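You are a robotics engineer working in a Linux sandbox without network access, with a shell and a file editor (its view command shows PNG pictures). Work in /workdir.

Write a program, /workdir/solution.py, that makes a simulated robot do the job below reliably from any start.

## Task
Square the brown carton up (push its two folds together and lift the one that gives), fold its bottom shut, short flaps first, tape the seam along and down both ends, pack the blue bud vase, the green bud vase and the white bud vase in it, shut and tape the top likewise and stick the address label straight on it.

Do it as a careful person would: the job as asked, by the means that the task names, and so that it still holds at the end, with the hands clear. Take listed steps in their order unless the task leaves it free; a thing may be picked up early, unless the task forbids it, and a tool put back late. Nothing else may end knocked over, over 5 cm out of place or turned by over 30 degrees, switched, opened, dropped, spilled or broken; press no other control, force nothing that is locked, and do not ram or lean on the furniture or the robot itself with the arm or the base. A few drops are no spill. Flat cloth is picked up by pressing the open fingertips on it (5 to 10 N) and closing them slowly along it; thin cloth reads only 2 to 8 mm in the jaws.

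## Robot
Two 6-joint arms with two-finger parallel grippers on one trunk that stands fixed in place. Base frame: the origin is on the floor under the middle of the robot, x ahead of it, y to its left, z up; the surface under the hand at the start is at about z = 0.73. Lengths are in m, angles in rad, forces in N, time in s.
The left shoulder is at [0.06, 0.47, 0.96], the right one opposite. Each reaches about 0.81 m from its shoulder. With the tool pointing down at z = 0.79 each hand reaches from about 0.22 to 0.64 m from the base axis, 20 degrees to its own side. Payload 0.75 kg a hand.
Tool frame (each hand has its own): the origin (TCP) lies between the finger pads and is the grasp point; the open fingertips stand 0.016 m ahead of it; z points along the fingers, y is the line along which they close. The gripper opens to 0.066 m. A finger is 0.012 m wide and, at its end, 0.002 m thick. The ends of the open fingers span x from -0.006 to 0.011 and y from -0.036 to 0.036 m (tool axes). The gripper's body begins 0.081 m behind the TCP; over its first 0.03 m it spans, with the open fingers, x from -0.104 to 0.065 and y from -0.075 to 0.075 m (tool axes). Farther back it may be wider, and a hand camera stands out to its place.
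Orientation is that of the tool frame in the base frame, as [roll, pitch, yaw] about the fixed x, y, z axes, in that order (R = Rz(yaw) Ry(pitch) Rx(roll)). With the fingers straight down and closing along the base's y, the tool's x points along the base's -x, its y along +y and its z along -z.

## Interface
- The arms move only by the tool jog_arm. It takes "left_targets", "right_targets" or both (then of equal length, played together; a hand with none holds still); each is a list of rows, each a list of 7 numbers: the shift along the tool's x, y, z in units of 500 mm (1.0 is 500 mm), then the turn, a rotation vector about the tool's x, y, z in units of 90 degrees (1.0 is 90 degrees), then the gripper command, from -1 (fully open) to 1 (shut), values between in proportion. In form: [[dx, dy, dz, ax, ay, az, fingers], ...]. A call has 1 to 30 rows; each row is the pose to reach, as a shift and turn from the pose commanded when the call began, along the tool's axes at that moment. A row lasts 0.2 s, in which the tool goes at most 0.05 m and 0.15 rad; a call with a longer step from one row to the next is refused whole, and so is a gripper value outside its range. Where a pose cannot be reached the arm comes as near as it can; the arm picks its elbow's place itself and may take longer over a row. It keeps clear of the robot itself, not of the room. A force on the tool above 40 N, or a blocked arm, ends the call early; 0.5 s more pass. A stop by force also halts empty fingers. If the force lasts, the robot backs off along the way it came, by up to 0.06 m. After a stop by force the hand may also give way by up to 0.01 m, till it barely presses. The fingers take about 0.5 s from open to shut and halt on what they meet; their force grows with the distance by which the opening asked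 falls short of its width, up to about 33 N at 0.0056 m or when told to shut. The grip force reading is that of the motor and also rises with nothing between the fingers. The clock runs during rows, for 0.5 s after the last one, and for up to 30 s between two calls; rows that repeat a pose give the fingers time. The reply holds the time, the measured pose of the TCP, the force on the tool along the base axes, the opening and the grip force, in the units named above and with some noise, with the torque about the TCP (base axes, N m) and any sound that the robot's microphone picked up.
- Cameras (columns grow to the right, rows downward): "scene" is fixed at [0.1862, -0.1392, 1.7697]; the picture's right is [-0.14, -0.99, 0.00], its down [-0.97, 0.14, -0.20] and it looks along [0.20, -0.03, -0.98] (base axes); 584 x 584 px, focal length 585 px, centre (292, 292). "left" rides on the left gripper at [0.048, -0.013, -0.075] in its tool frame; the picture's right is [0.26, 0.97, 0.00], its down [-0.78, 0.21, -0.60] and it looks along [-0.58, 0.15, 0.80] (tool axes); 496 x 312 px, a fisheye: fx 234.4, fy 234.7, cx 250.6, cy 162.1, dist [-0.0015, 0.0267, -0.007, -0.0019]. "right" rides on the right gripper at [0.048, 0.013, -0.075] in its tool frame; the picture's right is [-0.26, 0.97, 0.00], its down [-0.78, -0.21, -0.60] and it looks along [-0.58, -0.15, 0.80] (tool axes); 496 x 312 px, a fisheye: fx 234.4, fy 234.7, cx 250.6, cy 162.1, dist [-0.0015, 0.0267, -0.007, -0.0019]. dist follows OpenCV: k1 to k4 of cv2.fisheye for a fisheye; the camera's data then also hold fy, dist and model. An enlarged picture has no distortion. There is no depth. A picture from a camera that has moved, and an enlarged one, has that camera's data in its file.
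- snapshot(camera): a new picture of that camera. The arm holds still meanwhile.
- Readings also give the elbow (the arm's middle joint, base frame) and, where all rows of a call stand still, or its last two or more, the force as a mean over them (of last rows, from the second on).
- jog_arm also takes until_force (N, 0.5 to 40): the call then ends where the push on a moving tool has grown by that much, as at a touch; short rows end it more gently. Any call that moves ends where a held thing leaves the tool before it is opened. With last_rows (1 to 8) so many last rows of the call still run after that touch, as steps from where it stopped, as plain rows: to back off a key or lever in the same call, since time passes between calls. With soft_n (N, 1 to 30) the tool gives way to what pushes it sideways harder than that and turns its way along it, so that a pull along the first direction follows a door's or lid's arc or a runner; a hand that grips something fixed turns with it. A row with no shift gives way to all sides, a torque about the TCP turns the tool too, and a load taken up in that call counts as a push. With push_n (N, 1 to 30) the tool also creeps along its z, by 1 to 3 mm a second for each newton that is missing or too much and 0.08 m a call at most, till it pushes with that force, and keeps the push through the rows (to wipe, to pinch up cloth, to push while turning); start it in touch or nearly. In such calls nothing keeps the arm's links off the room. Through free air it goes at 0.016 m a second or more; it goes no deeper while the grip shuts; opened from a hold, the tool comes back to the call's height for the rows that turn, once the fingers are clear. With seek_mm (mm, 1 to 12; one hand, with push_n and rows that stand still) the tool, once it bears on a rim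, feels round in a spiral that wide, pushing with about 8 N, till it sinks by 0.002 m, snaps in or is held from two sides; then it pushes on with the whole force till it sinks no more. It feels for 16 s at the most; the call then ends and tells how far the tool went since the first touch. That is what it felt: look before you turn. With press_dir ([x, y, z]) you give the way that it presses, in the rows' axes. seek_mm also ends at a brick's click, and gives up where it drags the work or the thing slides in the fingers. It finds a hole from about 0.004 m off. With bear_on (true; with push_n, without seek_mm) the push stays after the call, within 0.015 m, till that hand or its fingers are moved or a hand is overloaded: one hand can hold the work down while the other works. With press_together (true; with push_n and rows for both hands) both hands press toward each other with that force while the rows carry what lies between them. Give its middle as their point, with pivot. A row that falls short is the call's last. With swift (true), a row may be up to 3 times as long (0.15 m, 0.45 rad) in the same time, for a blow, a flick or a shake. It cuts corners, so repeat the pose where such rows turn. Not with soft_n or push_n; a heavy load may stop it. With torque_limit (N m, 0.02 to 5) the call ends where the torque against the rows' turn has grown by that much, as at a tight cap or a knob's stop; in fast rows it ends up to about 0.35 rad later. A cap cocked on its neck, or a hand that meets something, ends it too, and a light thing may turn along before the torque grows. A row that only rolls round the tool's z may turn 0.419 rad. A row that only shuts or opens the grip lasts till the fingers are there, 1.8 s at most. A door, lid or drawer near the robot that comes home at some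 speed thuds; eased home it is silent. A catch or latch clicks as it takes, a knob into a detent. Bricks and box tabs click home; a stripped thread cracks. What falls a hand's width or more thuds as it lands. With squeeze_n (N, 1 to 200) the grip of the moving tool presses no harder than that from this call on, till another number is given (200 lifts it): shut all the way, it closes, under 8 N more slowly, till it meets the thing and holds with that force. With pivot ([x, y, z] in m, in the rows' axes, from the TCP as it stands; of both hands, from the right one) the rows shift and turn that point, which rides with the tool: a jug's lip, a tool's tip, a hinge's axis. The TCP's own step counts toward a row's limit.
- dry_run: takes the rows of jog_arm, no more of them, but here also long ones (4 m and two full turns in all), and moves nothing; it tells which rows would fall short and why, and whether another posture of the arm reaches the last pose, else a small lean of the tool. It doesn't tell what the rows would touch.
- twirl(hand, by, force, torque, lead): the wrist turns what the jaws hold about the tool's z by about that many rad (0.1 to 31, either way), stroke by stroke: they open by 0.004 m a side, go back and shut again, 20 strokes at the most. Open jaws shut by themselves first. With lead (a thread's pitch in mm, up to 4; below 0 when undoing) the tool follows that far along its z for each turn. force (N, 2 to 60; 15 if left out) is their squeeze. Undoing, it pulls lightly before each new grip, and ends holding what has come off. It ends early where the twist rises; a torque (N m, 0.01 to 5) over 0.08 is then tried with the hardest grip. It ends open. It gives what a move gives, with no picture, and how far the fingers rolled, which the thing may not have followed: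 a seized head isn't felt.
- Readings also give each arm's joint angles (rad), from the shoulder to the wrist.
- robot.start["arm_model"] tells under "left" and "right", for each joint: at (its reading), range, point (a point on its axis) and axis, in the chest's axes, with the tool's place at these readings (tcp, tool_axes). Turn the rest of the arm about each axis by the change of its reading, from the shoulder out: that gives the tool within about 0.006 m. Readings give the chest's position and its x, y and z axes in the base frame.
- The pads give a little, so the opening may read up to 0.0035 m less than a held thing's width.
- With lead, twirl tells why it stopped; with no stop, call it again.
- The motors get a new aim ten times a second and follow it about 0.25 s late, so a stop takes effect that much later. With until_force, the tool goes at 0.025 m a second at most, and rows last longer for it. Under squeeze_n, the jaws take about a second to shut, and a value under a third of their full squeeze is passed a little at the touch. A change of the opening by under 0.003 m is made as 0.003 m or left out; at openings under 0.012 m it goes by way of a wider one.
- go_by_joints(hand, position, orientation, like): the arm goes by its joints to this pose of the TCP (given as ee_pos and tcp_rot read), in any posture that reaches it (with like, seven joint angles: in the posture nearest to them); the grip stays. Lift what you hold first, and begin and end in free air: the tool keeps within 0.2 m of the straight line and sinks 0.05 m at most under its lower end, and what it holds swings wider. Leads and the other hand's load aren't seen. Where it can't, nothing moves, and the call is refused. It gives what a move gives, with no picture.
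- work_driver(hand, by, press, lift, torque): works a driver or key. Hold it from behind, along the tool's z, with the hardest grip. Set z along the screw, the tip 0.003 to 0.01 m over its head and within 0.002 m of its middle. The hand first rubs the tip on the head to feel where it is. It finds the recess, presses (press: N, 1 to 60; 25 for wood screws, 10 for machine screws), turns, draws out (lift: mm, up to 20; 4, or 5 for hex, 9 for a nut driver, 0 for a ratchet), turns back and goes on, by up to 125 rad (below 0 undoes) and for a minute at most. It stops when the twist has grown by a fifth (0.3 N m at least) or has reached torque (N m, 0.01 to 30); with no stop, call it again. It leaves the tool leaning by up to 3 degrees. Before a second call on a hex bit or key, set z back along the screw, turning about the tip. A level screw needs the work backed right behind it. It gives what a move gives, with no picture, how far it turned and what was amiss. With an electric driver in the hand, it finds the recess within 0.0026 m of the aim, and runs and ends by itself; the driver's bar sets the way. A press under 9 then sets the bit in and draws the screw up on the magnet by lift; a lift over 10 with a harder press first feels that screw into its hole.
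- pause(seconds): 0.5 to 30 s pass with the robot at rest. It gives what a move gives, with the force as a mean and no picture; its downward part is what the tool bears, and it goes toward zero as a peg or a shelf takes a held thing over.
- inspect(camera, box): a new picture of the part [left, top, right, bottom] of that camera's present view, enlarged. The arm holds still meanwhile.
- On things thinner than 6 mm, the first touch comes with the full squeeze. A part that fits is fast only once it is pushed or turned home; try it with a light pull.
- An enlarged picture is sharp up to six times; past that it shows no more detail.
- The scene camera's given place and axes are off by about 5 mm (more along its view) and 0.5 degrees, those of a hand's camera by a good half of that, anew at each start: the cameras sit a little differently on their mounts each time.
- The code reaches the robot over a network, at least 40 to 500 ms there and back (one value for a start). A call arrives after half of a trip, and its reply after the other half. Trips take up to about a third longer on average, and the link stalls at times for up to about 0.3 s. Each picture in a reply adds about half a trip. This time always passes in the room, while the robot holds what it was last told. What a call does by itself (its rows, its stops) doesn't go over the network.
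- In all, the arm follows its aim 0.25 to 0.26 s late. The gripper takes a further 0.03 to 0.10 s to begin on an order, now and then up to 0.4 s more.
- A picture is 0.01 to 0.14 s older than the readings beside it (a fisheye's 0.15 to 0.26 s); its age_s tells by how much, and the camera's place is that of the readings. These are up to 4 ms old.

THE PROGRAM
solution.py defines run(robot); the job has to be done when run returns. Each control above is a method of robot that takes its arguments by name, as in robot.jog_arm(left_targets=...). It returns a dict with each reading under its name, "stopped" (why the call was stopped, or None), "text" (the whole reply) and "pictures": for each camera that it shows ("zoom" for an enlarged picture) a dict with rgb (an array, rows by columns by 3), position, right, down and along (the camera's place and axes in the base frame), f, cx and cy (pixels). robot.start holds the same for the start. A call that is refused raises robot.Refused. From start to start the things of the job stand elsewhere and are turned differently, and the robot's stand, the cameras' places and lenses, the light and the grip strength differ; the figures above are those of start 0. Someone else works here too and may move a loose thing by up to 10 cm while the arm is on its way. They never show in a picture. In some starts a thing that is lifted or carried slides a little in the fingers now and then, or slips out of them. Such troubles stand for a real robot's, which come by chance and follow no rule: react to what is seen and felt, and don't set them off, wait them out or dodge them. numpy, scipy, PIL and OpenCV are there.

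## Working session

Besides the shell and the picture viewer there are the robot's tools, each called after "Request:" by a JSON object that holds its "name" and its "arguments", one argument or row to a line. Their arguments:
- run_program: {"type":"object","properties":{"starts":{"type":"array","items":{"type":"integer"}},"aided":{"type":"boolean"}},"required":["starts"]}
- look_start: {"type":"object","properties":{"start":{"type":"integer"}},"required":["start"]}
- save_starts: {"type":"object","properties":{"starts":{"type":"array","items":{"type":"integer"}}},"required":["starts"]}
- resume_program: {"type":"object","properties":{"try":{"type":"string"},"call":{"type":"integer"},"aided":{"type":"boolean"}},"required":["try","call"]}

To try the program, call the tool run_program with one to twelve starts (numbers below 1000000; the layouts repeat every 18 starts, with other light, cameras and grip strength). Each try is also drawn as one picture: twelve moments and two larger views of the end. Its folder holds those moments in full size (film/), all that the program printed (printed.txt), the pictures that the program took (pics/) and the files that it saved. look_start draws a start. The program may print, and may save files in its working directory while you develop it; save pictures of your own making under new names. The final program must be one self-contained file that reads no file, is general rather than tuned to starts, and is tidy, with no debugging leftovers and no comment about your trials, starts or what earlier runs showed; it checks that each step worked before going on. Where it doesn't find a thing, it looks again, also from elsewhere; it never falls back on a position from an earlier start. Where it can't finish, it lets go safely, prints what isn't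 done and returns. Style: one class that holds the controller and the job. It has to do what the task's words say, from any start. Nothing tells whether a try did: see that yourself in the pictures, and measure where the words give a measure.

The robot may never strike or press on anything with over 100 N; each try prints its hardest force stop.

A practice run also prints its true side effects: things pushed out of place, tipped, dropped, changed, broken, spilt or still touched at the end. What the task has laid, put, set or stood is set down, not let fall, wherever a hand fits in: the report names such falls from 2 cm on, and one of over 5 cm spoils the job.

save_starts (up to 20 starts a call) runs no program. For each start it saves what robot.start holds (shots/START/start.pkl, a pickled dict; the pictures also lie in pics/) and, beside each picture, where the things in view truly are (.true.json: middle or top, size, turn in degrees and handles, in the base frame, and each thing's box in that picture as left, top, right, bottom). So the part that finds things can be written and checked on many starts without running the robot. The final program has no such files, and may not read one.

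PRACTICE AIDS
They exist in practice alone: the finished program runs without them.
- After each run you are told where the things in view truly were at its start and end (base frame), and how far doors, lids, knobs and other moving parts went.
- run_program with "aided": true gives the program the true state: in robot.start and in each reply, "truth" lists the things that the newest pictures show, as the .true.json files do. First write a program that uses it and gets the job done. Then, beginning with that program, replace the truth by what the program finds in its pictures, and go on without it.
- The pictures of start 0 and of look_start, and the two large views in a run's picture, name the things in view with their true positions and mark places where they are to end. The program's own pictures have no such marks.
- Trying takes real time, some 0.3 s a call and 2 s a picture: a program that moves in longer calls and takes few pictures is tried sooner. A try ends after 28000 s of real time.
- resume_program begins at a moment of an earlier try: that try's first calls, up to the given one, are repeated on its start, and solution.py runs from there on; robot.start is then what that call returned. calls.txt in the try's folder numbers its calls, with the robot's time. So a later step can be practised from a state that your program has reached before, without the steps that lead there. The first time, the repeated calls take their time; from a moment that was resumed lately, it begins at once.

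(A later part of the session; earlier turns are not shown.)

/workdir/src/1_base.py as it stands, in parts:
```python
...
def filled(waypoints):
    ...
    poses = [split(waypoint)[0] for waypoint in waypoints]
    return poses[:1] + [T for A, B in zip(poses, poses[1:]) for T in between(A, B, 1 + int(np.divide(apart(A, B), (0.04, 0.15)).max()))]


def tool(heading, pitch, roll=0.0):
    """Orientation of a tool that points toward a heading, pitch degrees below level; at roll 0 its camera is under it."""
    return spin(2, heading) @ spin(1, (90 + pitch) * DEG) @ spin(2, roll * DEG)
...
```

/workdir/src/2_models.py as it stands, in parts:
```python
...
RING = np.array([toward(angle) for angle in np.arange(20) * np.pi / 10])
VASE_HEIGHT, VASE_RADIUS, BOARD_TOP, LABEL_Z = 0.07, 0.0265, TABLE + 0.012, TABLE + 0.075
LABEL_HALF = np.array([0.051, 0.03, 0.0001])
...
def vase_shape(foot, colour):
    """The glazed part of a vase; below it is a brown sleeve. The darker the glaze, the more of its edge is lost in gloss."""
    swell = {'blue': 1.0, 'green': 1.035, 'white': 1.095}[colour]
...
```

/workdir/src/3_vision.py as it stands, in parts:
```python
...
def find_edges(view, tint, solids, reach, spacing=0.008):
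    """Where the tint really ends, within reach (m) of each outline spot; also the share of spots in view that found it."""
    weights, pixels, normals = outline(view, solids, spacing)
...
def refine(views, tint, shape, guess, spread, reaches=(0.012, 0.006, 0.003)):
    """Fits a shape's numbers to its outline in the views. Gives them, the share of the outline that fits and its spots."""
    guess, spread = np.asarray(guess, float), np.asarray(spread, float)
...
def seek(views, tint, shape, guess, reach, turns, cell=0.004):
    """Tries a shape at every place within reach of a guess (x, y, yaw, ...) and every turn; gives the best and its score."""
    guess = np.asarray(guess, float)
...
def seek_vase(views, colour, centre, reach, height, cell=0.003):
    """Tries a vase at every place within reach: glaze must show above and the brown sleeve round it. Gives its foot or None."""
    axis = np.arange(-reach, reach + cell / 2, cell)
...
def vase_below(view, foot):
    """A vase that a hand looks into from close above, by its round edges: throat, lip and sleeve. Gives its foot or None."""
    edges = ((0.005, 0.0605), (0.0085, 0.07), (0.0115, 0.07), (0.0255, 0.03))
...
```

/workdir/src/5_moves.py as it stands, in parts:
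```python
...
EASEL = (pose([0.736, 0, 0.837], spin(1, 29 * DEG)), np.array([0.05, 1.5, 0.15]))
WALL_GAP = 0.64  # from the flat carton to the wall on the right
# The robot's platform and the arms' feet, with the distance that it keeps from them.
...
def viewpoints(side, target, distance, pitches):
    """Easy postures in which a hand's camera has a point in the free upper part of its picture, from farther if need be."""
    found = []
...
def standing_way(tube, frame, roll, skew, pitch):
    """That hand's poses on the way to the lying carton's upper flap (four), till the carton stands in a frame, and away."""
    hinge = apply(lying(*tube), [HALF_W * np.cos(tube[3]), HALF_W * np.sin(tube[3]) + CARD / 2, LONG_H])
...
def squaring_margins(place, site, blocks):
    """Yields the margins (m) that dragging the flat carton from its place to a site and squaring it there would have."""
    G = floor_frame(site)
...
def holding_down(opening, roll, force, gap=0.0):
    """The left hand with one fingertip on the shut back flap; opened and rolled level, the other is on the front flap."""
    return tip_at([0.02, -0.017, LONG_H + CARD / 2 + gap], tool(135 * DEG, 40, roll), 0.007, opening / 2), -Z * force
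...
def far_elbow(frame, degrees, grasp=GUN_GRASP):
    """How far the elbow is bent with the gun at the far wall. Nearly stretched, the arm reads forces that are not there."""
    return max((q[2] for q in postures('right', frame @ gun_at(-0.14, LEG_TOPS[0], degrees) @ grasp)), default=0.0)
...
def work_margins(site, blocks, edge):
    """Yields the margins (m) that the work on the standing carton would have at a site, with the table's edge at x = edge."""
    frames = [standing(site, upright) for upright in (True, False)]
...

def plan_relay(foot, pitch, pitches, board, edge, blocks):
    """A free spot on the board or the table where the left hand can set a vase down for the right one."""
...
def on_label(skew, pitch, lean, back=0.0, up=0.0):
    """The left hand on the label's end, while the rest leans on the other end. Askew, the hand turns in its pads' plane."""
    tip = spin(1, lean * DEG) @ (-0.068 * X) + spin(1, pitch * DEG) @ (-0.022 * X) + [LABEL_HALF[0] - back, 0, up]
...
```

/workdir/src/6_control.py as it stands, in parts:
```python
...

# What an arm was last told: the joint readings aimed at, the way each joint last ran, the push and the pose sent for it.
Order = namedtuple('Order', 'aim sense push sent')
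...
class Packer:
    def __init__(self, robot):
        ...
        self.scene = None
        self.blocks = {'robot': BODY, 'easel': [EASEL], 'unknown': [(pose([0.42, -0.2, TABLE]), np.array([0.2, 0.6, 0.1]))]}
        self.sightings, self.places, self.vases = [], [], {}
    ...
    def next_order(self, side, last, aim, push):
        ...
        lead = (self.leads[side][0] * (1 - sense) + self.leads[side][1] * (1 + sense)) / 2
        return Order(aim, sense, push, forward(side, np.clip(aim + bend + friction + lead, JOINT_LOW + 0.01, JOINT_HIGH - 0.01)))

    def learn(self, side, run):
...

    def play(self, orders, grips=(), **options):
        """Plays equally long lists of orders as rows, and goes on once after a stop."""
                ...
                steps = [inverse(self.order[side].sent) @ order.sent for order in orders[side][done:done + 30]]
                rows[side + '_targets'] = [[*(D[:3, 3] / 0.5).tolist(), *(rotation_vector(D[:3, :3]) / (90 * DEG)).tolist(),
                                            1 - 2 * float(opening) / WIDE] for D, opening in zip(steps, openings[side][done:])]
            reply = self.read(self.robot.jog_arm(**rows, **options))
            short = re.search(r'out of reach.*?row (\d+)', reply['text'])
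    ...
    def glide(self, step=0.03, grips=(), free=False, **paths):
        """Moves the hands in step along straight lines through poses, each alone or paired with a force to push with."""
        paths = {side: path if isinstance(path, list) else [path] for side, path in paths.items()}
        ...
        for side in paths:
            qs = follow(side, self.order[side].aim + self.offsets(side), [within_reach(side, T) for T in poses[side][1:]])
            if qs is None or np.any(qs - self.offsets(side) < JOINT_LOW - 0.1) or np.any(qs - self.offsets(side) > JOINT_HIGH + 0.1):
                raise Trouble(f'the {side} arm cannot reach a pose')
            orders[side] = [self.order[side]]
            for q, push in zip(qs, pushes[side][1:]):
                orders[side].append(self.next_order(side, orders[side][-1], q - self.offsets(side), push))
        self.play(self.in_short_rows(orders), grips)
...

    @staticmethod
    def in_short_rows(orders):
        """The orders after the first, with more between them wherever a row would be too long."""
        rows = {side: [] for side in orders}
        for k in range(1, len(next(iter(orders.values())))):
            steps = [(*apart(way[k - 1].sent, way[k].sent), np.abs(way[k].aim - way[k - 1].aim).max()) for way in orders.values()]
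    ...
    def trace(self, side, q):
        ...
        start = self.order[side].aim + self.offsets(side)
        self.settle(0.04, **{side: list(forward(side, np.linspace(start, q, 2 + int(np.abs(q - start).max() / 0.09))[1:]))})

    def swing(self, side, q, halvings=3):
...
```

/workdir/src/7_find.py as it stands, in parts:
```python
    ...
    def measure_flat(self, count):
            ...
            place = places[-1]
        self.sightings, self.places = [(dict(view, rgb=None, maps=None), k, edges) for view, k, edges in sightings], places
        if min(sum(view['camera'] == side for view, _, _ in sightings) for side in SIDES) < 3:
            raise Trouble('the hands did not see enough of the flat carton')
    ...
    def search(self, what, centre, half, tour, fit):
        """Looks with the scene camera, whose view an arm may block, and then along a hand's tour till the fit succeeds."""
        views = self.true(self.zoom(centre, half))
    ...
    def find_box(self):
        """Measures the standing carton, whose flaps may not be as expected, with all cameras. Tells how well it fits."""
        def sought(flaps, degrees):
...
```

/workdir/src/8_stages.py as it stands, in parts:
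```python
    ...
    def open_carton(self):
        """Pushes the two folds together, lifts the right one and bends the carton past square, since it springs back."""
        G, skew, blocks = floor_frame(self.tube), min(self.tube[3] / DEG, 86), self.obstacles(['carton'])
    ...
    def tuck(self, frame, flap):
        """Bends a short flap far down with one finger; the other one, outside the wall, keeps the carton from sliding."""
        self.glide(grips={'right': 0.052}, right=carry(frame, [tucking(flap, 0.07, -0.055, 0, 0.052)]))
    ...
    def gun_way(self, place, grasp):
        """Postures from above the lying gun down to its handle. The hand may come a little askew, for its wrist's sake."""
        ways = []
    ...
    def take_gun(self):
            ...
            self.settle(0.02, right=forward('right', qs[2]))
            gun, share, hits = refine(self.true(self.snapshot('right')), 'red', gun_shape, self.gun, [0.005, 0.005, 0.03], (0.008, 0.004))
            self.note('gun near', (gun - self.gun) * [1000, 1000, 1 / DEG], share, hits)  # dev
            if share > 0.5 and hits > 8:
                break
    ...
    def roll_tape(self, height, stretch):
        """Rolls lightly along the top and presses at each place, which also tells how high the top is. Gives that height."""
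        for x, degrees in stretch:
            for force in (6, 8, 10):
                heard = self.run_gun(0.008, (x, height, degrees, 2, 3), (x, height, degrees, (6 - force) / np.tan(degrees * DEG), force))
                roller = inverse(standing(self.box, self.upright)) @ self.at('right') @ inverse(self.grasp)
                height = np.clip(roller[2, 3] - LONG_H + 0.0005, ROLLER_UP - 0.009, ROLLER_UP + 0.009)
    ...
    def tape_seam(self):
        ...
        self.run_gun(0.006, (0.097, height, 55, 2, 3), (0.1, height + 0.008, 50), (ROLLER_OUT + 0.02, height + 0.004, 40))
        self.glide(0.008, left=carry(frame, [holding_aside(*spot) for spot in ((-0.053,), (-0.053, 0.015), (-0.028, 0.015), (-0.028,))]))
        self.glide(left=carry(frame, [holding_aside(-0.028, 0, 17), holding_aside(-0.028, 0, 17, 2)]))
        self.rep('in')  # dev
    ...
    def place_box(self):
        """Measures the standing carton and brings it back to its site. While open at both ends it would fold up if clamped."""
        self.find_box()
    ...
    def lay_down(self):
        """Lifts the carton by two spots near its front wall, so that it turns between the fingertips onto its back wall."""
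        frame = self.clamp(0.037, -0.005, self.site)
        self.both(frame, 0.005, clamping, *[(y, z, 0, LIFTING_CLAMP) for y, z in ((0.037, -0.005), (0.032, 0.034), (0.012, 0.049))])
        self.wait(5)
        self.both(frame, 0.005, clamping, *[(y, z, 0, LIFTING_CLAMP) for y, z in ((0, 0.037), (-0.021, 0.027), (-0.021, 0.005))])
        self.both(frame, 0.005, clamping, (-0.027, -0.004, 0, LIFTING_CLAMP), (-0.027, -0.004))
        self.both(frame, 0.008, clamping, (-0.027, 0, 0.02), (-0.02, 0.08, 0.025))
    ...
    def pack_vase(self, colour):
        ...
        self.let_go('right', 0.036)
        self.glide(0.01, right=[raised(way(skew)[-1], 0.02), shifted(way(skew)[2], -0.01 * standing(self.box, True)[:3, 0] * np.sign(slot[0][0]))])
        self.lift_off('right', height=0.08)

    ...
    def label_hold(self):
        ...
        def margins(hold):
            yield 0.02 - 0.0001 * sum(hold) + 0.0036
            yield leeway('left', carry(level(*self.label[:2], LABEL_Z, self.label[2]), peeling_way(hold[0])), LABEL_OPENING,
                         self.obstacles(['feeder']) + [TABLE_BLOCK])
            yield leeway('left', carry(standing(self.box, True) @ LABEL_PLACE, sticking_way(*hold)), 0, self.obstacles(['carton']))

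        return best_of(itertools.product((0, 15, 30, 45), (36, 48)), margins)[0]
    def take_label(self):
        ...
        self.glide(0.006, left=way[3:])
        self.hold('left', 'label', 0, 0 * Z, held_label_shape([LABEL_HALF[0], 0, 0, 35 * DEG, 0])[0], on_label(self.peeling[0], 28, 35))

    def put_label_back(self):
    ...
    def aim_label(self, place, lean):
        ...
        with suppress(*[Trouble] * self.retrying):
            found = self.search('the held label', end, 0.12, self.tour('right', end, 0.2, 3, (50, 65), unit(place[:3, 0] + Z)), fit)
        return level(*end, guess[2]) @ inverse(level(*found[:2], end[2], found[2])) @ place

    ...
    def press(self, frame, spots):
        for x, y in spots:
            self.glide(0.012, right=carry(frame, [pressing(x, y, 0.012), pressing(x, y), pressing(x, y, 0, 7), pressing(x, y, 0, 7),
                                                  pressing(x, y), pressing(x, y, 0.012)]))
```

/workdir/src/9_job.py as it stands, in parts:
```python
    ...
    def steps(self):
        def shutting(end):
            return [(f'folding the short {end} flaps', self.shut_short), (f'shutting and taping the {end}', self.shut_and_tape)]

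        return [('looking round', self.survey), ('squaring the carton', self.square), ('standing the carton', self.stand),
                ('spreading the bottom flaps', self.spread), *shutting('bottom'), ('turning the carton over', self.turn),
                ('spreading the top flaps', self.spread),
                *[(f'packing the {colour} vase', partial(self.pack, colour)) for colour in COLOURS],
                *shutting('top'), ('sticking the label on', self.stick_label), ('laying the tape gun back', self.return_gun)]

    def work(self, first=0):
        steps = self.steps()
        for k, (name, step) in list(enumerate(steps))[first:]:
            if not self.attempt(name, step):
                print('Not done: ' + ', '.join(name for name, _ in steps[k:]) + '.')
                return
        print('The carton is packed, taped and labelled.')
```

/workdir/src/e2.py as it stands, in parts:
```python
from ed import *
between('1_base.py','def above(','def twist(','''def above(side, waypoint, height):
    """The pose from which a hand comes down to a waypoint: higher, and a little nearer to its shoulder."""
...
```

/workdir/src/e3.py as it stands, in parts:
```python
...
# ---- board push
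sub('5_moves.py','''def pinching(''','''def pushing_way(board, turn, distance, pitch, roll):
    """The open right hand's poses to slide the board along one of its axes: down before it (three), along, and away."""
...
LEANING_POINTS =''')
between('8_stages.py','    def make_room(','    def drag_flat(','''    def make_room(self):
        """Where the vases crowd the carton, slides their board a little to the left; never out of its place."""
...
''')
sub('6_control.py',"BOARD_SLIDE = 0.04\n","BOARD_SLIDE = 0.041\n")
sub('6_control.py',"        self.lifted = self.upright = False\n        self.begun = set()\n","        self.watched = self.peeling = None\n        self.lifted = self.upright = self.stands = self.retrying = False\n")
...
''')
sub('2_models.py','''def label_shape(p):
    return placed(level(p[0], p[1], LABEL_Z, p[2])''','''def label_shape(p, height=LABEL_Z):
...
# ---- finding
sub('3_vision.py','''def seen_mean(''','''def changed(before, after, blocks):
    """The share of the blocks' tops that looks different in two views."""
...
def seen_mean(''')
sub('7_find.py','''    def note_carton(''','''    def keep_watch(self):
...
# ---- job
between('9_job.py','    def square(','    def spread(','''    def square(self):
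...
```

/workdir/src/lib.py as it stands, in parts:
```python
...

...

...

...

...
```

```bash
cd /workdir/src; python3 - <<'EOF'
from ed import *
R=[('1_base.py','Orientation of a tool that points toward a heading, pitch degrees below level; at roll 0 its camera is under it.','Orientation of a tool that points to a heading, pitch degrees below level; at roll 0 its camera is under it.'),
('2_models.py','The glazed part of a vase; below it is a brown sleeve. The darker the glaze, the more of its edge is lost in gloss.','The glazed part of a vase, above its brown sleeve. The darker the glaze, the more edge is lost in gloss.'),
('2_models.py','VASE_HEIGHT, VASE_RADIUS, BOARD_TOP, LABEL_Z = 0.07, 0.0265,','VASE_RADIUS, BOARD_TOP, LABEL_Z = 0.0265,'),
('3_vision.py','Where the tint really ends, within reach (m) of each outline spot; also the share of spots in view that found it.','Where the tint really ends, within reach (m) of each outline spot; also how many spots are in view.'),
('3_vision.py',"Fits a shape's numbers to its outline in the views. Gives them, the share of the outline that fits and its spots.","Fits a shape's numbers to its outline in views. Gives them, and the share and count of spots that fit."),
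('3_vision.py','Tries a shape at every place within reach of a guess (x, y, yaw, ...) and every turn; gives the best and its score.','Tries a shape at every turn and place within reach of a guess (x, y, yaw, ...); gives the best and its score.'),
('3_vision.py','Tries a vase at every place within reach: glaze must show above and the brown sleeve round it. Gives its foot or None.','Tries a vase at every place within reach: glaze with the brown sleeve round it. Gives its foot or None.'),
('3_vision.py','A vase that a hand looks into from close above, by its round edges: throat, lip and sleeve. Gives its foot or None.','Finds a vase close below a hand by its round edges: throat, lip and sleeve. Gives its foot or None.'),
('5_moves.py',"Easy postures in which a hand's camera has a point in the free upper part of its picture, from farther if need be.","Easy postures in which a hand's camera has a point in the free part of its picture, from farther if need be."),
('5_moves.py',"That hand's poses on the way to the lying carton's upper flap (four), till the carton stands in a frame, and away.","That hand's poses to the lying carton's upper flap (four), on till the carton stands in a frame, and away."),
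('5_moves.py','Yields the margins (m) that dragging the flat carton from its place to a site and squaring it there would have.','Yields the margins (m) of dragging the flat carton from its place to a site and of squaring it there.'),
('5_moves.py','The left hand with one fingertip on the shut back flap; opened and rolled level, the other is on the front flap.','The left hand with a fingertip on the shut back flap; opened and rolled level, it holds the front one too.'),
('5_moves.py','How far the elbow is bent with the gun at the far wall. Nearly stretched, the arm reads forces that are not there.','How far the elbow is bent with the gun at the far wall. A nearly stretched arm misreads forces.'),
('5_moves.py',"Yields the margins (m) that the work on the standing carton would have at a site, with the table's edge at x = edge.","Yields the margins (m) of the work on the standing carton at a site, with the table's edge at x = edge."),
('5_moves.py',"The left hand on the label's end, while the rest leans on the other end. Askew, the hand turns in its pads' plane.","The left hand on one end of the label, which leans on the other. Askew, the hand turns in its pads' plane."),
('5_moves.py','def plan_relay(foot, pitch,','def plan_relay(pitch,'),
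('8_stages.py','plan_relay(foot, pitch,','plan_relay(pitch,'),
('6_control.py','# What an arm was last told: the joint readings aimed at, the way each joint last ran, the push and the pose sent for it.','# What an arm was last told: the joint readings aimed at, the way each joint last ran, the push and the pose sent.'),
('6_control.py','Moves the hands in step along straight lines through poses, each alone or paired with a force to push with.','Moves the hands in step along straight lines through poses, each alone or paired with a push.'),
('7_find.py',"Looks with the scene camera, whose view an arm may block, and then along a hand's tour till the fit succeeds.","Looks with the scene camera, whose view an arm may block, and along a hand's tour till the fit succeeds."),
('7_find.py','Measures the standing carton, whose flaps may not be as expected, with all cameras. Tells how well it fits.','Measures the standing carton and its flaps with all cameras. Tells how well it fits.'),
('8_stages.py','Pushes the two folds together, lifts the right one and bends the carton past square, since it springs back.','Pushes the two folds together, lifts the right one and bends the carton past square, as it springs back.'),
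('8_stages.py','Bends a short flap far down with one finger; the other one, outside the wall, keeps the carton from sliding.','Bends a short flap far down with one finger; the other, outside the wall, keeps the carton from sliding.'),
('8_stages.py',"Postures from above the lying gun down to its handle. The hand may come a little askew, for its wrist's sake.","Postures from above the lying gun down to its handle. The hand may come askew, for its wrist's sake."),
('8_stages.py','Rolls lightly along the top and presses at each place, which also tells how high the top is. Gives that height.',"Rolls lightly along the top and presses at each place. Gives the roller's height there, as it was felt."),
('8_stages.py','Measures the standing carton and brings it back to its site. While open at both ends it would fold up if clamped.','Measures the standing carton and brings it back to its site. Open at both ends, it is too weak to clamp.'),
('8_stages.py','Lifts the carton by two spots near its front wall, so that it turns between the fingertips onto its back wall.','Lifts the carton by two spots near its front wall, so that it turns between them onto its back wall.'),
('8_stages.py',"""            gun, share, hits = refine(self.true(self.snapshot('right')), 'red', gun_shape, self.gun, [0.005, 0.005, 0.03], (0.008, 0.004))
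            self.note('gun near', (gun - self.gun) * [1000, 1000, 1 / DEG], share, hits)  # dev
""","""            view = self.true(self.snapshot('right'))
            _, share, hits = refine(view, 'red', gun_shape, self.gun, [0.005, 0.005, 0.03], (0.008, 0.004))
            self.note('gun near', share, hits)  # dev
"""),
('1_base.py',"""    return poses[:1] + [T for A, B in zip(poses, poses[1:]) for T in between(A, B, 1 + int(np.divide(apart(A, B), (0.04, 0.15)).max()))]
""","""    found = poses[:1]
    for A, B in zip(poses, poses[1:]):
        found += between(A, B, 1 + int(np.divide(apart(A, B), (0.04, 0.15)).max()))
    return found
"""),
('6_control.py',"""                rows[side + '_targets'] = [[*(D[:3, 3] / 0.5).tolist(), *(rotation_vector(D[:3, :3]) / (90 * DEG)).tolist(),
                                            1 - 2 * float(opening) / WIDE] for D, opening in zip(steps, openings[side][done:])]
""","""                rows[side + '_targets'] = list(map(self.as_row, steps, openings[side][done:]))
"""),
('6_control.py',"""    def play(self, orders,""","""    @staticmethod
    def as_row(step, opening):
        return np.r_[step[:3, 3] / 0.5, rotation_vector(step[:3, :3]) / (90 * DEG), 1 - 2 * opening / WIDE].tolist()

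    def play(self, orders,"""),
('6_control.py',"""            qs = follow(side, self.order[side].aim + self.offsets(side), [within_reach(side, T) for T in poses[side][1:]])
            if qs is None or np.any(qs - self.offsets(side) < JOINT_LOW - 0.1) or np.any(qs - self.offsets(side) > JOINT_HIGH + 0.1):
""","""            offsets = self.offsets(side)
            qs = follow(side, self.order[side].aim + offsets, [within_reach(side, T) for T in poses[side][1:]])
            if qs is None or np.any(qs - offsets < JOINT_LOW - 0.1) or np.any(qs - offsets > JOINT_HIGH + 0.1):
"""),
('6_control.py',"orders[side][-1], q - self.offsets(side), push))","orders[side][-1], q - offsets, push))"),
('6_control.py',"""        self.settle(0.04, **{side: list(forward(side, np.linspace(start, q, 2 + int(np.abs(q - start).max() / 0.09))[1:]))})
""","""        qs = np.linspace(start, q, 2 + int(np.abs(q - start).max() / 0.09))
        self.settle(0.04, **{side: list(forward(side, qs[1:]))})
"""),
('6_control.py',"""        return Order(aim, sense, push, forward(side, np.clip(aim + bend + friction + lead, JOINT_LOW + 0.01, JOINT_HIGH - 0.01)))
""","""        sent = np.clip(aim + bend + friction + lead, JOINT_LOW + 0.01, JOINT_HIGH - 0.01)
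        return Order(aim, sense, push, forward(side, sent))
"""),
('6_control.py',"""'unknown': [(pose([0.42, -0.2, TABLE]), np.array([0.2, 0.6, 0.1]))]}""","""'unknown': [UNKNOWN]}"""),
('5_moves.py',"""WALL_GAP = 0.64""","""UNKNOWN = (pose([0.42, -0.2, TABLE]), np.array([0.2, 0.6, 0.1]))  # stands in for the things till they are found
WALL_GAP = 0.64"""),
('7_find.py',"""        self.sightings, self.places = [(dict(view, rgb=None, maps=None), k, edges) for view, k, edges in sightings], places
""","""        self.sightings = [(dict(view, rgb=None, maps=None), k, edges) for view, k, edges in sightings]
        self.places = places
"""),
('8_stages.py',"""        self.glide(0.01, right=[raised(way(skew)[-1], 0.02), shifted(way(skew)[2], -0.01 * standing(self.box, True)[:3, 0] * np.sign(slot[0][0]))])
""","""        inward = -0.01 * np.sign(slot[0][0]) * toward(self.box[2])
        self.glide(0.01, right=[raised(way(skew)[-1], 0.02), shifted(way(skew)[2], inward)])
"""),
('8_stages.py',"""        self.glide(0.008, left=carry(frame, [holding_aside(*spot) for spot in ((-0.053,), (-0.053, 0.015), (-0.028, 0.015), (-0.028,))]))
""","""        hop = (-0.053, 0), (-0.053, 0.015), (-0.028, 0.015), (-0.028, 0)
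        self.glide(0.008, left=carry(frame, [holding_aside(*spot) for spot in hop]))
"""),
('8_stages.py',"""                heard = self.run_gun(0.008, (x, height, degrees, 2, 3), (x, height, degrees, (6 - force) / np.tan(degrees * DEG), force))
""","""                back = (force - 6) / np.tan(degrees * DEG)
                heard = self.run_gun(0.008, (x, height, degrees, 2, 3), (x, height, degrees, -back, force))
"""),
('8_stages.py',"""            self.glide(0.012, right=carry(frame, [pressing(x, y, 0.012), pressing(x, y), pressing(x, y, 0, 7), pressing(x, y, 0, 7),
                                                  pressing(x, y), pressing(x, y, 0.012)]))
""","""            down = [pressing(x, y, 0.012), pressing(x, y), pressing(x, y, 0, 7)]
            self.glide(0.012, right=carry(frame, down + down[::-1]))
"""),
('8_stages.py',"""            found = self.search('the held label', end, 0.12, self.tour('right', end, 0.2, 3, (50, 65), unit(place[:3, 0] + Z)), fit)
""","""            tour = self.tour('right', end, 0.2, 3, (50, 65), unit(place[:3, 0] + Z))
            found = self.search('the held label', end, 0.12, tour, fit)
"""),
('8_stages.py',"""        self.hold('left', 'label', 0, 0 * Z, held_label_shape([LABEL_HALF[0], 0, 0, 35 * DEG, 0])[0], on_label(self.peeling[0], 28, 35))
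""","""        corners = held_label_shape([LABEL_HALF[0], 0, 0, 35 * DEG, 0])[0]
        self.hold('left', 'label', 0, 0 * Z, corners, on_label(self.peeling[0], 28, 35))
"""),
('8_stages.py',"""            yield leeway('left', carry(level(*self.label[:2], LABEL_Z, self.label[2]), peeling_way(hold[0])), LABEL_OPENING,
                         self.obstacles(['feeder']) + [TABLE_BLOCK])
            yield leeway('left', carry(standing(self.box, True) @ LABEL_PLACE, sticking_way(*hold)), 0, self.obstacles(['carton']))
""","""            peeling = carry(level(*self.label[:2], LABEL_Z, self.label[2]), peeling_way(hold[0]))
            yield leeway('left', peeling, LABEL_OPENING, self.obstacles(['feeder']) + [TABLE_BLOCK])
            sticking = carry(standing(self.box, True) @ LABEL_PLACE, sticking_way(*hold))
            yield leeway('left', sticking, 0, self.obstacles(['carton']))
"""),
('8_stages.py',"yield 0.02 - 0.0001 * sum(hold) + 0.0036","yield 0.0236 - 0.0001 * sum(hold)"),
('8_stages.py',"""        self.both(frame, 0.005, clamping, *[(y, z, 0, LIFTING_CLAMP) for y, z in ((0.037, -0.005), (0.032, 0.034), (0.012, 0.049))])
        self.wait(5)
        self.both(frame, 0.005, clamping, *[(y, z, 0, LIFTING_CLAMP) for y, z in ((0, 0.037), (-0.021, 0.027), (-0.021, 0.005))])
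""","""        up, down = ((0.037, -0.005), (0.032, 0.034), (0.012, 0.049)), ((0, 0.037), (-0.021, 0.027), (-0.021, 0.005))
        self.both(frame, 0.005, clamping, *[(y, z, 0, LIFTING_CLAMP) for y, z in up])
        self.wait(5)
        self.both(frame, 0.005, clamping, *[(y, z, 0, LIFTING_CLAMP) for y, z in down])
"""),
('9_job.py',"""        return [('looking round', self.survey), ('squaring the carton', self.square), ('standing the carton', self.stand),
                ('spreading the bottom flaps', self.spread), *shutting('bottom'), ('turning the carton over', self.turn),
                ('spreading the top flaps', self.spread),
                *[(f'packing the {colour} vase', partial(self.pack, colour)) for colour in COLOURS],
                *shutting('top'), ('sticking the label on', self.stick_label), ('laying the tape gun back', self.return_gun)]
""","""        return [('looking round', self.survey),
                ('squaring the carton', self.square),
                ('standing the carton', self.stand),
                ('spreading the bottom flaps', self.spread),
                ('folding the short bottom flaps', self.shut_short),
                ('shutting and taping the bottom', self.shut_and_tape),
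                ('turning the carton over', self.turn),
                ('spreading the top flaps', self.spread),
                *[(f'packing the {colour} vase', partial(self.pack, colour)) for colour in COLOURS],
                ('folding the short top flaps', self.shut_short),
                ('shutting and taping the top', self.shut_and_tape),
                ('sticking the label on', self.stick_label),
                ('laying the tape gun back', self.return_gun)]
"""),
('9_job.py',"""        def shutting(end):
            return [(f'folding the short {end} flaps', self.shut_short), (f'shutting and taping the {end}', self.shut_and_tape)]

""",""),
]
for f,a,b in R: sub(f,a,b)
EOF
cat > wrap.py <<'EOF'
"""Wraps code lines over 120 columns inside brackets."""
import sys,io,tokenize,ast,glob
W=120
def once(src):
    lines=src.split('\n'); toks=list(tokenize.generate_tokens(io.StringIO(src).readline)); stack=[]; cands={}; fs=0
    for a,b in zip(toks,toks[1:]):
        if tokenize.tok_name[a.type]=='FSTRING_START': fs+=1
        if tokenize.tok_name[a.type]=='FSTRING_END': fs-=1
        if a.type==tokenize.OP and a.string in '([{': stack.append(a.end)
        elif a.type==tokenize.OP and a.string in ')]}': stack.pop()
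        if stack and not fs and a.end[0]==b.start[0] and b.start[1]>a.end[1]:
            rank=0 if b.string=='for' and b.type==tokenize.NAME else 1 if a.string==',' else 2 if b.string in('if','and','or','+','-','&','@') else None
            if rank is not None: cands.setdefault(a.end[0],[]).append((len(stack),rank,a.end[1],b.start[1],stack[-1][1]))
    for n,l in enumerate(lines,1):
        if len(l)>W and not l.endswith('# dev') and n not in SKIP:
            ok=[c for c in cands.get(n,[]) if c[2]<=W and c[4]+len(l)-c[3]<=W and c[2]-c[4]>12]
            if not ok: print('manual',n,l); SKIP.add(n); continue
            c=min(ok,key=lambda c:(c[0],c[1],-c[2]+30*(len(l)-c[3]<14)))
            lines[n-1:n]=[l[:c[2]],' '*c[4]+l[c[3]:]]; 
            return '\n'.join(lines)
for f in sorted(glob.glob('[0-9]_*.py')):
    s=open(f).read(); pre='' if f[0]<'7' else 'class A:\n'; src=pre+s; SKIP=set(); t=ast.dump(ast.parse(src))
    while (n:=once(src)): src=n
    assert ast.dump(ast.parse(src))==t; open(f,'w').write(src[len(pre):])
EOF
mkdir -p /tmp/pre; cp [0-9]_*.py /tmp/pre/; python3 wrap.py; for f in [0-9]_*.py; do diff /tmp/pre/$f $f | grep "^>" | cut -c3-; done
```

```text
    return placed(level(p[0], p[1], p[4], p[2]) @ pose(0 * Z, spin(1, p[3])),
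                  [brick(-0.034 * X, LABEL_HALF * [2 / 3, 1, 1])])
           np.vstack([GUN_HANDLE + octant * ([0.0575, 0.0035, 0.009] + 0.007 * unit(CUBE[1:7]))
                      for octant in 2 * CUBE - 1])]
    return [(frame @ pose([0.032, 0, -FEEDER_HALF[2]]), FEEDER_HALF),
            (frame @ pose(-0.009 * Z), LABEL_HALF + 0.009 * Z)]
            return np.concatenate([250 * reach * softened(errors(numbers) / (250 * reach)),
                                   3 * (numbers - guess) / spread])
                cv2.fillConvexPoly(inside, cv2.convexHull(np.round((hit[:, :2] - guess[:2]) / cell
                                                                   + half).astype(np.int32)), 1)
            score = score + cv2.matchTemplate(image, core / core.sum() - around / max(around.sum(), 1),
                                              cv2.TM_CCORR) / 2
        outlines = [edge_errors(corrected(view, numbers), corners[k], edges) / tolerance
                    for view, k, edges in sightings]
        shifts = [(forward(side, q + numbers[ERRORS[side]][:6]) - forward(side, q))[:3, 3] / 0.004
                  for side, q in DOWNWARD.items()]
    return [G @ backstop(roll, *spot)
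            for spot in ((-0.112, 0.1), (-0.115, 0), (-0.1, 0), (-0.106, 0.011, 46), (-0.125, 0.1))]
    spots += [([*hinge[:2], top], heading, 70), ([*end[:2], top], turned, 97), (end, turned, 95),
              (end + 0.09 * Z, turned, 85)]
    return best_of(site + grid(*[np.array([0, -1, 1, -2, 2]) * (values[1] - values[0]) / 3 for values in ranges]),
                   margins)
    return tip_at(toward(flap * np.pi / 2) * (x + opening / 2) + [0, -0.002, SHORT_H - depth],
                  tool(0, 90, 90)), -Z * force
GUN_POINTS = np.vstack([drum(GUN_HUB, (0.055, -0.028), (0.055, 0.028))[::2],
                        grid((0.012, -0.03), (-0.012, 0.03), (-0.028, 0.028)),
TAPE_WAY = [gun_at(-0.135, 0.05, 100, 0.06), gun_at(-0.14, LEG_ENDS[0], 114), gun_at(-0.1, 0.014, 85),
            gun_at(-0.04, 0.014, 85),
                       [folding_long('left', -10, 0.02), folding_long('left', 90), holding_down(TWO_TIPS, 0, 0),
                        holding_aside(-0.028)],
                        [clamping('right', 0, 0.08, 0.03), clamping('right', 0, 0.02, 0.025),
                         clamping('right', 0, 0.02)]]}
    return best_of([(ahead + turn * DEG, pitch) for pitch in pitches for turn in (0, 20, -20, 45, -45, 80, -80)],
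                   margins)
    return [on_label(skew, 28, *spot)
            for spot in ((0, 0.042, -0.007), (0, 0.002, -0.007), (0,), (20,), (35,), (35, 0.01, 0.03))]
    return [on_label(skew, pitch, *spot)
            for spot in ((pitch + 7, 0, 0.03), (pitch + 7,), (25,), (12,), (0,), (0, 0.03, 0.014))]
            count = 1 + int(max(max(*np.divide(apart(poses[side][-1], T), (step, 0.1)),
                                    norm(push - pushes[side][-1]) / 5)
            steps = [(*apart(way[k - 1].sent, way[k].sent), np.abs(way[k].aim - way[k - 1].aim).max())
                     for way in orders.values()]
            qs = np.vstack([np.linspace(a, b, 3 + int(np.abs(b - a).max() / 0.06))
                            for a, b in zip([start] + stations, stations)])
            label, score = seek(views, 'paper', label_shape, feeder * [1, 1, 0], 0.045,
                                np.arange(-60, 61, 4) * DEG, 0.003)
        finders = [(list(self.vases), partial(self.find_vases, list(self.vases))), (['feeder'], self.find_label),
                   (['gun'], self.find_gun)]
            if any(changed(*self.true(before, self.watched), self.blocks[name]) > 0.4
                   for name in names if name in self.blocks):
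            start, _ = seek(self.true(views[-1]), 'brown', shape, skewed(guess, skew), 0.12,
                            np.arange(-40, 41, 4) * DEG, 0.005)
            fits.append(refine(self.true(*views), 'brown', shape, start, [0.02, 0.02, 0.1, 0.3],
                               (0.02, 0.012, 0.006, 0.003)))
        self.glide(0.02, left=[left @ backstop(roll, *spot)
                               for spot in ((-0.113, 0.035, 46), (-0.13, 0.11, 50), (-0.26, 0.17))])
        self.glide(0.01, right=[(right @ bending(a), -Z * (a - 85) / 6) for a in range(130, 89, -5)]
                   + [right @ bending(90, 0.05)])
        self.glide(step, **{side: carry(frame, [waypoint(side, *np.atleast_1d(each)) for each in spans])
                            for side in SIDES})
        frame = self.bring({side: [spreading(side, leans[side] + 18), spreading(side, -28)] for side in SIDES},
                           STRADDLE)
        self.glide(0.006, right=carry(frame, [tucking(flap, 0.066, 0, 3, 0.052),
                                              tucking(flap, 0.066, 0.008, 5, 0.052)]))
        self.glide(left=carry(frame, [holding_down(TWO_TIPS, 0, 18)]),
                   right=carry(frame, [folding_long('right', 90)[0]]))
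        waypoints = [(gun_at(*spot[:3]) @ self.grasp, np.array([spot[3], 0, -spot[4]]) if spot[3:] else NO_PUSH)
                     for spot in spots]
        self.run_gun(0.008, (clear + 0.008, ROLLER_UP + 0.013, 110), (-0.09, ROLLER_UP + 0.011, 88),
                     (-0.09, ROLLER_UP + 0.003, 85))
            patches = apply(frame, (strips[:, :, None]
                                    + np.linspace(y - half, y + half, 9)[:, None] * Y).reshape(-1, 3))
        self.run_gun(0.006, (0.097, height, 55, 2, 3), (0.1, height + 0.008, 50),
                     (ROLLER_OUT + 0.02, height + 0.004, 40))
        self.glide(0.008, **{side: [carry(each, [clamping(side, y, z, 0, CLAMP)])[0] for each in frames]
                             for side in SIDES})
            yield leeway(hold[0], towing_way(self.box, self.site, self.upright, *hold[1:]), WIDE,
                         self.obstacles(['carton']))
        skew = max((0, -5, 5, -10, 10),
                   key=lambda each: min(ease(easiest('right', way(each))), 0.15) - 0.002 * abs(each))
            found, share, _ = refine(views, 'paper', held_label_shape, guess, [0.01, 0.01, 0.1, 0.1, 0.003],
                                     (0.015, 0.008, 0.004, 0.003))
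```

```bash
cd /workdir/src; python3 - <<'EOF'
from ed import *
R=[('3_vision.py',"""                cv2.fillConvexPoly(inside, cv2.convexHull(np.round((hit[:, :2] - guess[:2]) / cell
                                                                   + half).astype(np.int32)), 1)
""","""                cells = np.round((hit[:, :2] - guess[:2]) / cell + half).astype(np.int32)
                cv2.fillConvexPoly(inside, cv2.convexHull(cells), 1)
"""),
('3_vision.py',"""            score = score + cv2.matchTemplate(image, core / core.sum() - around / max(around.sum(), 1),
                                              cv2.TM_CCORR) / 2
""","""            template = core / core.sum() - around / max(around.sum(), 1)
            score = score + cv2.matchTemplate(image, template, cv2.TM_CCORR) / 2
"""),
('5_moves.py',"""    return tip_at(toward(flap * np.pi / 2) * (x + opening / 2) + [0, -0.002, SHORT_H - depth],
                  tool(0, 90, 90)), -Z * force
""","""    middle = toward(flap * np.pi / 2) * (x + opening / 2) + [0, -0.002, SHORT_H - depth]
    return tip_at(middle, tool(0, 90, 90)), -Z * force
"""),
('8_stages.py',"""            patches = apply(frame, (strips[:, :, None]
                                    + np.linspace(y - half, y + half, 9)[:, None] * Y).reshape(-1, 3))
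            return np.log(np.median(colours_at(view, patches).reshape(len(spots), -1, 3), axis=1)) @ [1, -1, 0]
""","""            patches = strips[:, :, None] + np.linspace(y - half, y + half, 9)[:, None] * Y
            colours = colours_at(view, apply(frame, patches.reshape(-1, 3)))
            return np.log(np.median(colours.reshape(len(spots), -1, 3), axis=1)) @ [1, -1, 0]
"""),
('8_stages.py',"""        self.glide(0.01, right=[(right @ bending(a), -Z * (a - 85) / 6) for a in range(130, 89, -5)]
                   + [right @ bending(90, 0.05)])
""","""        easing = [(right @ bending(a), -Z * (a - 85) / 6) for a in range(130, 89, -5)]
        self.glide(0.01, right=easing + [right @ bending(90, 0.05)])
"""),
('8_stages.py',"""        self.glide(0.02, left=[left @ backstop(roll, *spot)
                               for spot in ((-0.113, 0.035, 46), (-0.13, 0.11, 50), (-0.26, 0.17))])
""","""        away = (-0.113, 0.035, 46), (-0.13, 0.11, 50), (-0.26, 0.17)
        self.glide(0.02, left=[left @ backstop(roll, *spot) for spot in away])
"""),
('8_stages.py',"""        self.glide(0.006, right=carry(frame, [tucking(flap, 0.066, 0, 3, 0.052),
                                              tucking(flap, 0.066, 0.008, 5, 0.052)]))
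""","""        self.glide(0.006, right=carry(frame, [tucking(flap, 0.066, 0, 3), tucking(flap, 0.066, 0.008, 5)]))
"""),
('8_stages.py',"tucking(flap, 0.07, -0.055, 0, 0.052)","tucking(flap, 0.07, -0.055)"),
('8_stages.py',"tucking(flap, 0.067, -0.035, 0, 0.052)","tucking(flap, 0.067, -0.035)"),
('8_stages.py',"grips={'right': 0.052}","grips={'right': TUCKING}"),
('5_moves.py',"force=0, opening=0.052","force=0, opening=TUCKING"),
('5_moves.py',"STRADDLE, TWO_TIPS = 0.034, 0.05\nCLAMP, LIFTING_CLAMP = 7, 10\n","STRADDLE, TWO_TIPS, TUCKING = 0.034, 0.05, 0.052  # openings\nCLAMP, LIFTING_CLAMP = 7, 10  # forces\n"),
('9_job.py',"    def square(self):\n",'    def square(self):\n        """Opens the flat carton into a square tube that lies on a long wall."""\n'),
('9_job.py',"    def stand(self):\n",'    def stand(self):\n        """Stands the tube, bottom up, where both hands can work on it."""\n'),
('9_job.py',"    def spread(self, lean=-6):\n",'    def spread(self, lean=-6):\n        """Bends the long flaps outward unless both already lean by so many degrees."""\n'),
('9_job.py',"    def shut_short(self):\n",'    def shut_short(self):\n        """Folds the short flaps in and checks that they stay down."""\n'),
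('9_job.py',"    def shut_and_tape(self):\n",'    def shut_and_tape(self):\n        """Folds the long flaps in, tapes them and checks the seam and both ends."""\n'),
('9_job.py',"    def turn(self):\n",'    def turn(self):\n        """Turns the carton onto its shut bottom, by way of its back wall."""\n'),
('9_job.py',"    def pack(self, colour):\n",'    def pack(self, colour):\n        """Sets a vase into the carton and checks that it is there."""\n'),
('9_job.py',"    def stick_label(self):\n",'    def stick_label(self):\n        """Sticks the label on a long top flap and checks that it lies straight."""\n'),
('9_job.py',"    def return_gun(self):\n",'    def return_gun(self):\n        """Lays the gun back if it is not in its place, and takes the hands clear."""\n'),
('8_stages.py',"    def survey(self):\n",'    def survey(self):\n        """Calibrates and finds all the things."""\n'),
]
for f,a,b in R: sub(f,a,b)
between('5_moves.py','TAPE_WAY =','CARTON_ROOM','''TAPE_WAY = [gun_at(-0.135, 0.05, 100, 0.06), gun_at(-0.14, LEG_ENDS[0], 114), gun_at(-0.1, 0.014, 85),
            gun_at(-0.04, 0.014, 85), gun_at(0.02, 0.014, 83), gun_at(0.06, 0.014, 70), gun_at(0.1, 0.014, 55),
            gun_at(0.14, LEG_ENDS[0], 28)]
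''')
EOF
sed -i 's/    def find_flat(s,\*a)/    def find_flat(s,*a)/' mock.py; ./mk.sh x/all.py; grep -c ".\{121,\}" lib.py; OMP_NUM_THREADS=1 OPENBLAS_NUM_THREADS=1 timeout 570 python3 mock.py 0:18 2>&1 | cut -c1-430 | tail -30
```

```text
6
Traceback (most recent call last):
  File "/workdir/src/mock.py", line 120, in <module>
    out.append(r); bad=['%s %.3f %s'%(k,v,w[-44:]) for k,(v,w) in r['worst'].items() if v<LIM[k]]
                                                                                          ~~~^^^
KeyError: 'wall'
```

```bash
cd /workdir/src; sed -i 's/^LIM=dict(arms/LIM=dict(wall=0.02,arms/' mock.py; OMP_NUM_THREADS=1 OPENBLAS_NUM_THREADS=1 timeout 570 python3 mock.py 0:18 2>&1 | cut -c1-500 | tail -30
```

```text
4 | body 0.027 square/open_carton
6 | body 0.022 shut_and_tape/place_box/clamp
7 | body 0.013 stick_label/place_box
8 | body 0.017 shut_and_tape/place_box/clamp/bring
9 | vase -0.002 square/open_carton | gun -0.004 square/open_carton
11 | body 0.021 square/open_carton
12 | body 0.003 shut_and_tape/take_gun
14 | vase -0.002 square/open_carton | wrist 0.072 square/open_carton
15 | body 0.023 g_flat/measure_tube/measure_flat/tour/travel
n 18 failed 0 time 15 {'wall': [0.133, 0.153, 0.201], 'arms': [-0.029, -0.024, -0.018], 'limit': [0.043, 0.082, 0.139], 'wrist': [0.072, 0.154, 0.218], 'elbow': [0.302, 0.314, 0.474], 'body': [0.003, 0.015, 0.032], 'easel': [0.032, 0.054, 0.063], 'vase': [-0.002, 0.003, 0.015], 'feeder': [0.003, 0.012, 0.03], 'gun': [-0.004, 0.01, 0.026], 'board': [0.004, 0.004, 0.006], 'carton': [0.004, 0.004, 0.006]}
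```

```bash
cd /workdir/src; OMP_NUM_THREADS=1 OPENBLAS_NUM_THREADS=1 timeout 575 python3 mock.py 18:80 2>&1 | cut -c1-330 | tail -50
```

```text
18 | limit -0.040 square/open_carton
21 | vase 0.002 square/open_carton
22 | body 0.011 shut_short/spread/place_box/clamp/bring | vase 0.003 square/open_carton
23 | body 0.017 shut_short/spread/place_box
25 | body 0.011 shut_and_tape/take_gun
28 | body 0.004 shut_and_tape/put_gun/let_go
29 | body 0.022 shut_and_tape/put_gun/let_go
31 | wrist 0.099 shut_and_tape/fold_long_flaps
32 | body 0.022 shut_and_tape/place_box/clamp/bring
33 | body 0.026 square/open_carton | vase 0.002 square/open_carton
34 | body 0.025 shut_and_tape/place_box
36 | body 0.024 shut_and_tape/put_gun/let_go
38 | body 0.011 stick_label/place_box
50 | body 0.016 stick_label/place_box/clamp/bring
51 | body 0.015 shut_and_tape/take_gun
53 | body 0.018 shut_and_tape/place_box/clamp/bring
54 | body 0.027 shut_and_tape/put_gun
57 | body 0.014 stick_label/place_box/clamp/bring
60 | body 0.020 shut_and_tape/put_gun/let_go
62 | body 0.017 shut_and_tape/place_box/clamp/bring
64 | body 0.019 stand/stand_carton
67 | body 0.001 shut_and_tape/take_gun
73 | body 0.002 shut_and_tape/take_gun
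74 | body 0.016 square/make_room
n 62 failed 0 time 16 {'wall': [0.089, 0.135, 0.188], 'arms': [-0.029, -0.019, -0.018], 'limit': [-0.04, 0.069, 0.134], 'wrist': [0.099, 0.137, 0.202], 'elbow': [0.305, 0.356, 0.492], 'body': [0.001, 0.014, 0.033], 'easel': [0.039, 0.051, 0.063], 'vase': [0.002, 0.005, 0.02], 'feeder': [0.006, 0.013, 0.029], 'gun': [0.006, 0.014
```

```bash
cd /workdir
cd src; ./mk.sh x/all.py
```

```text
(no output)
```

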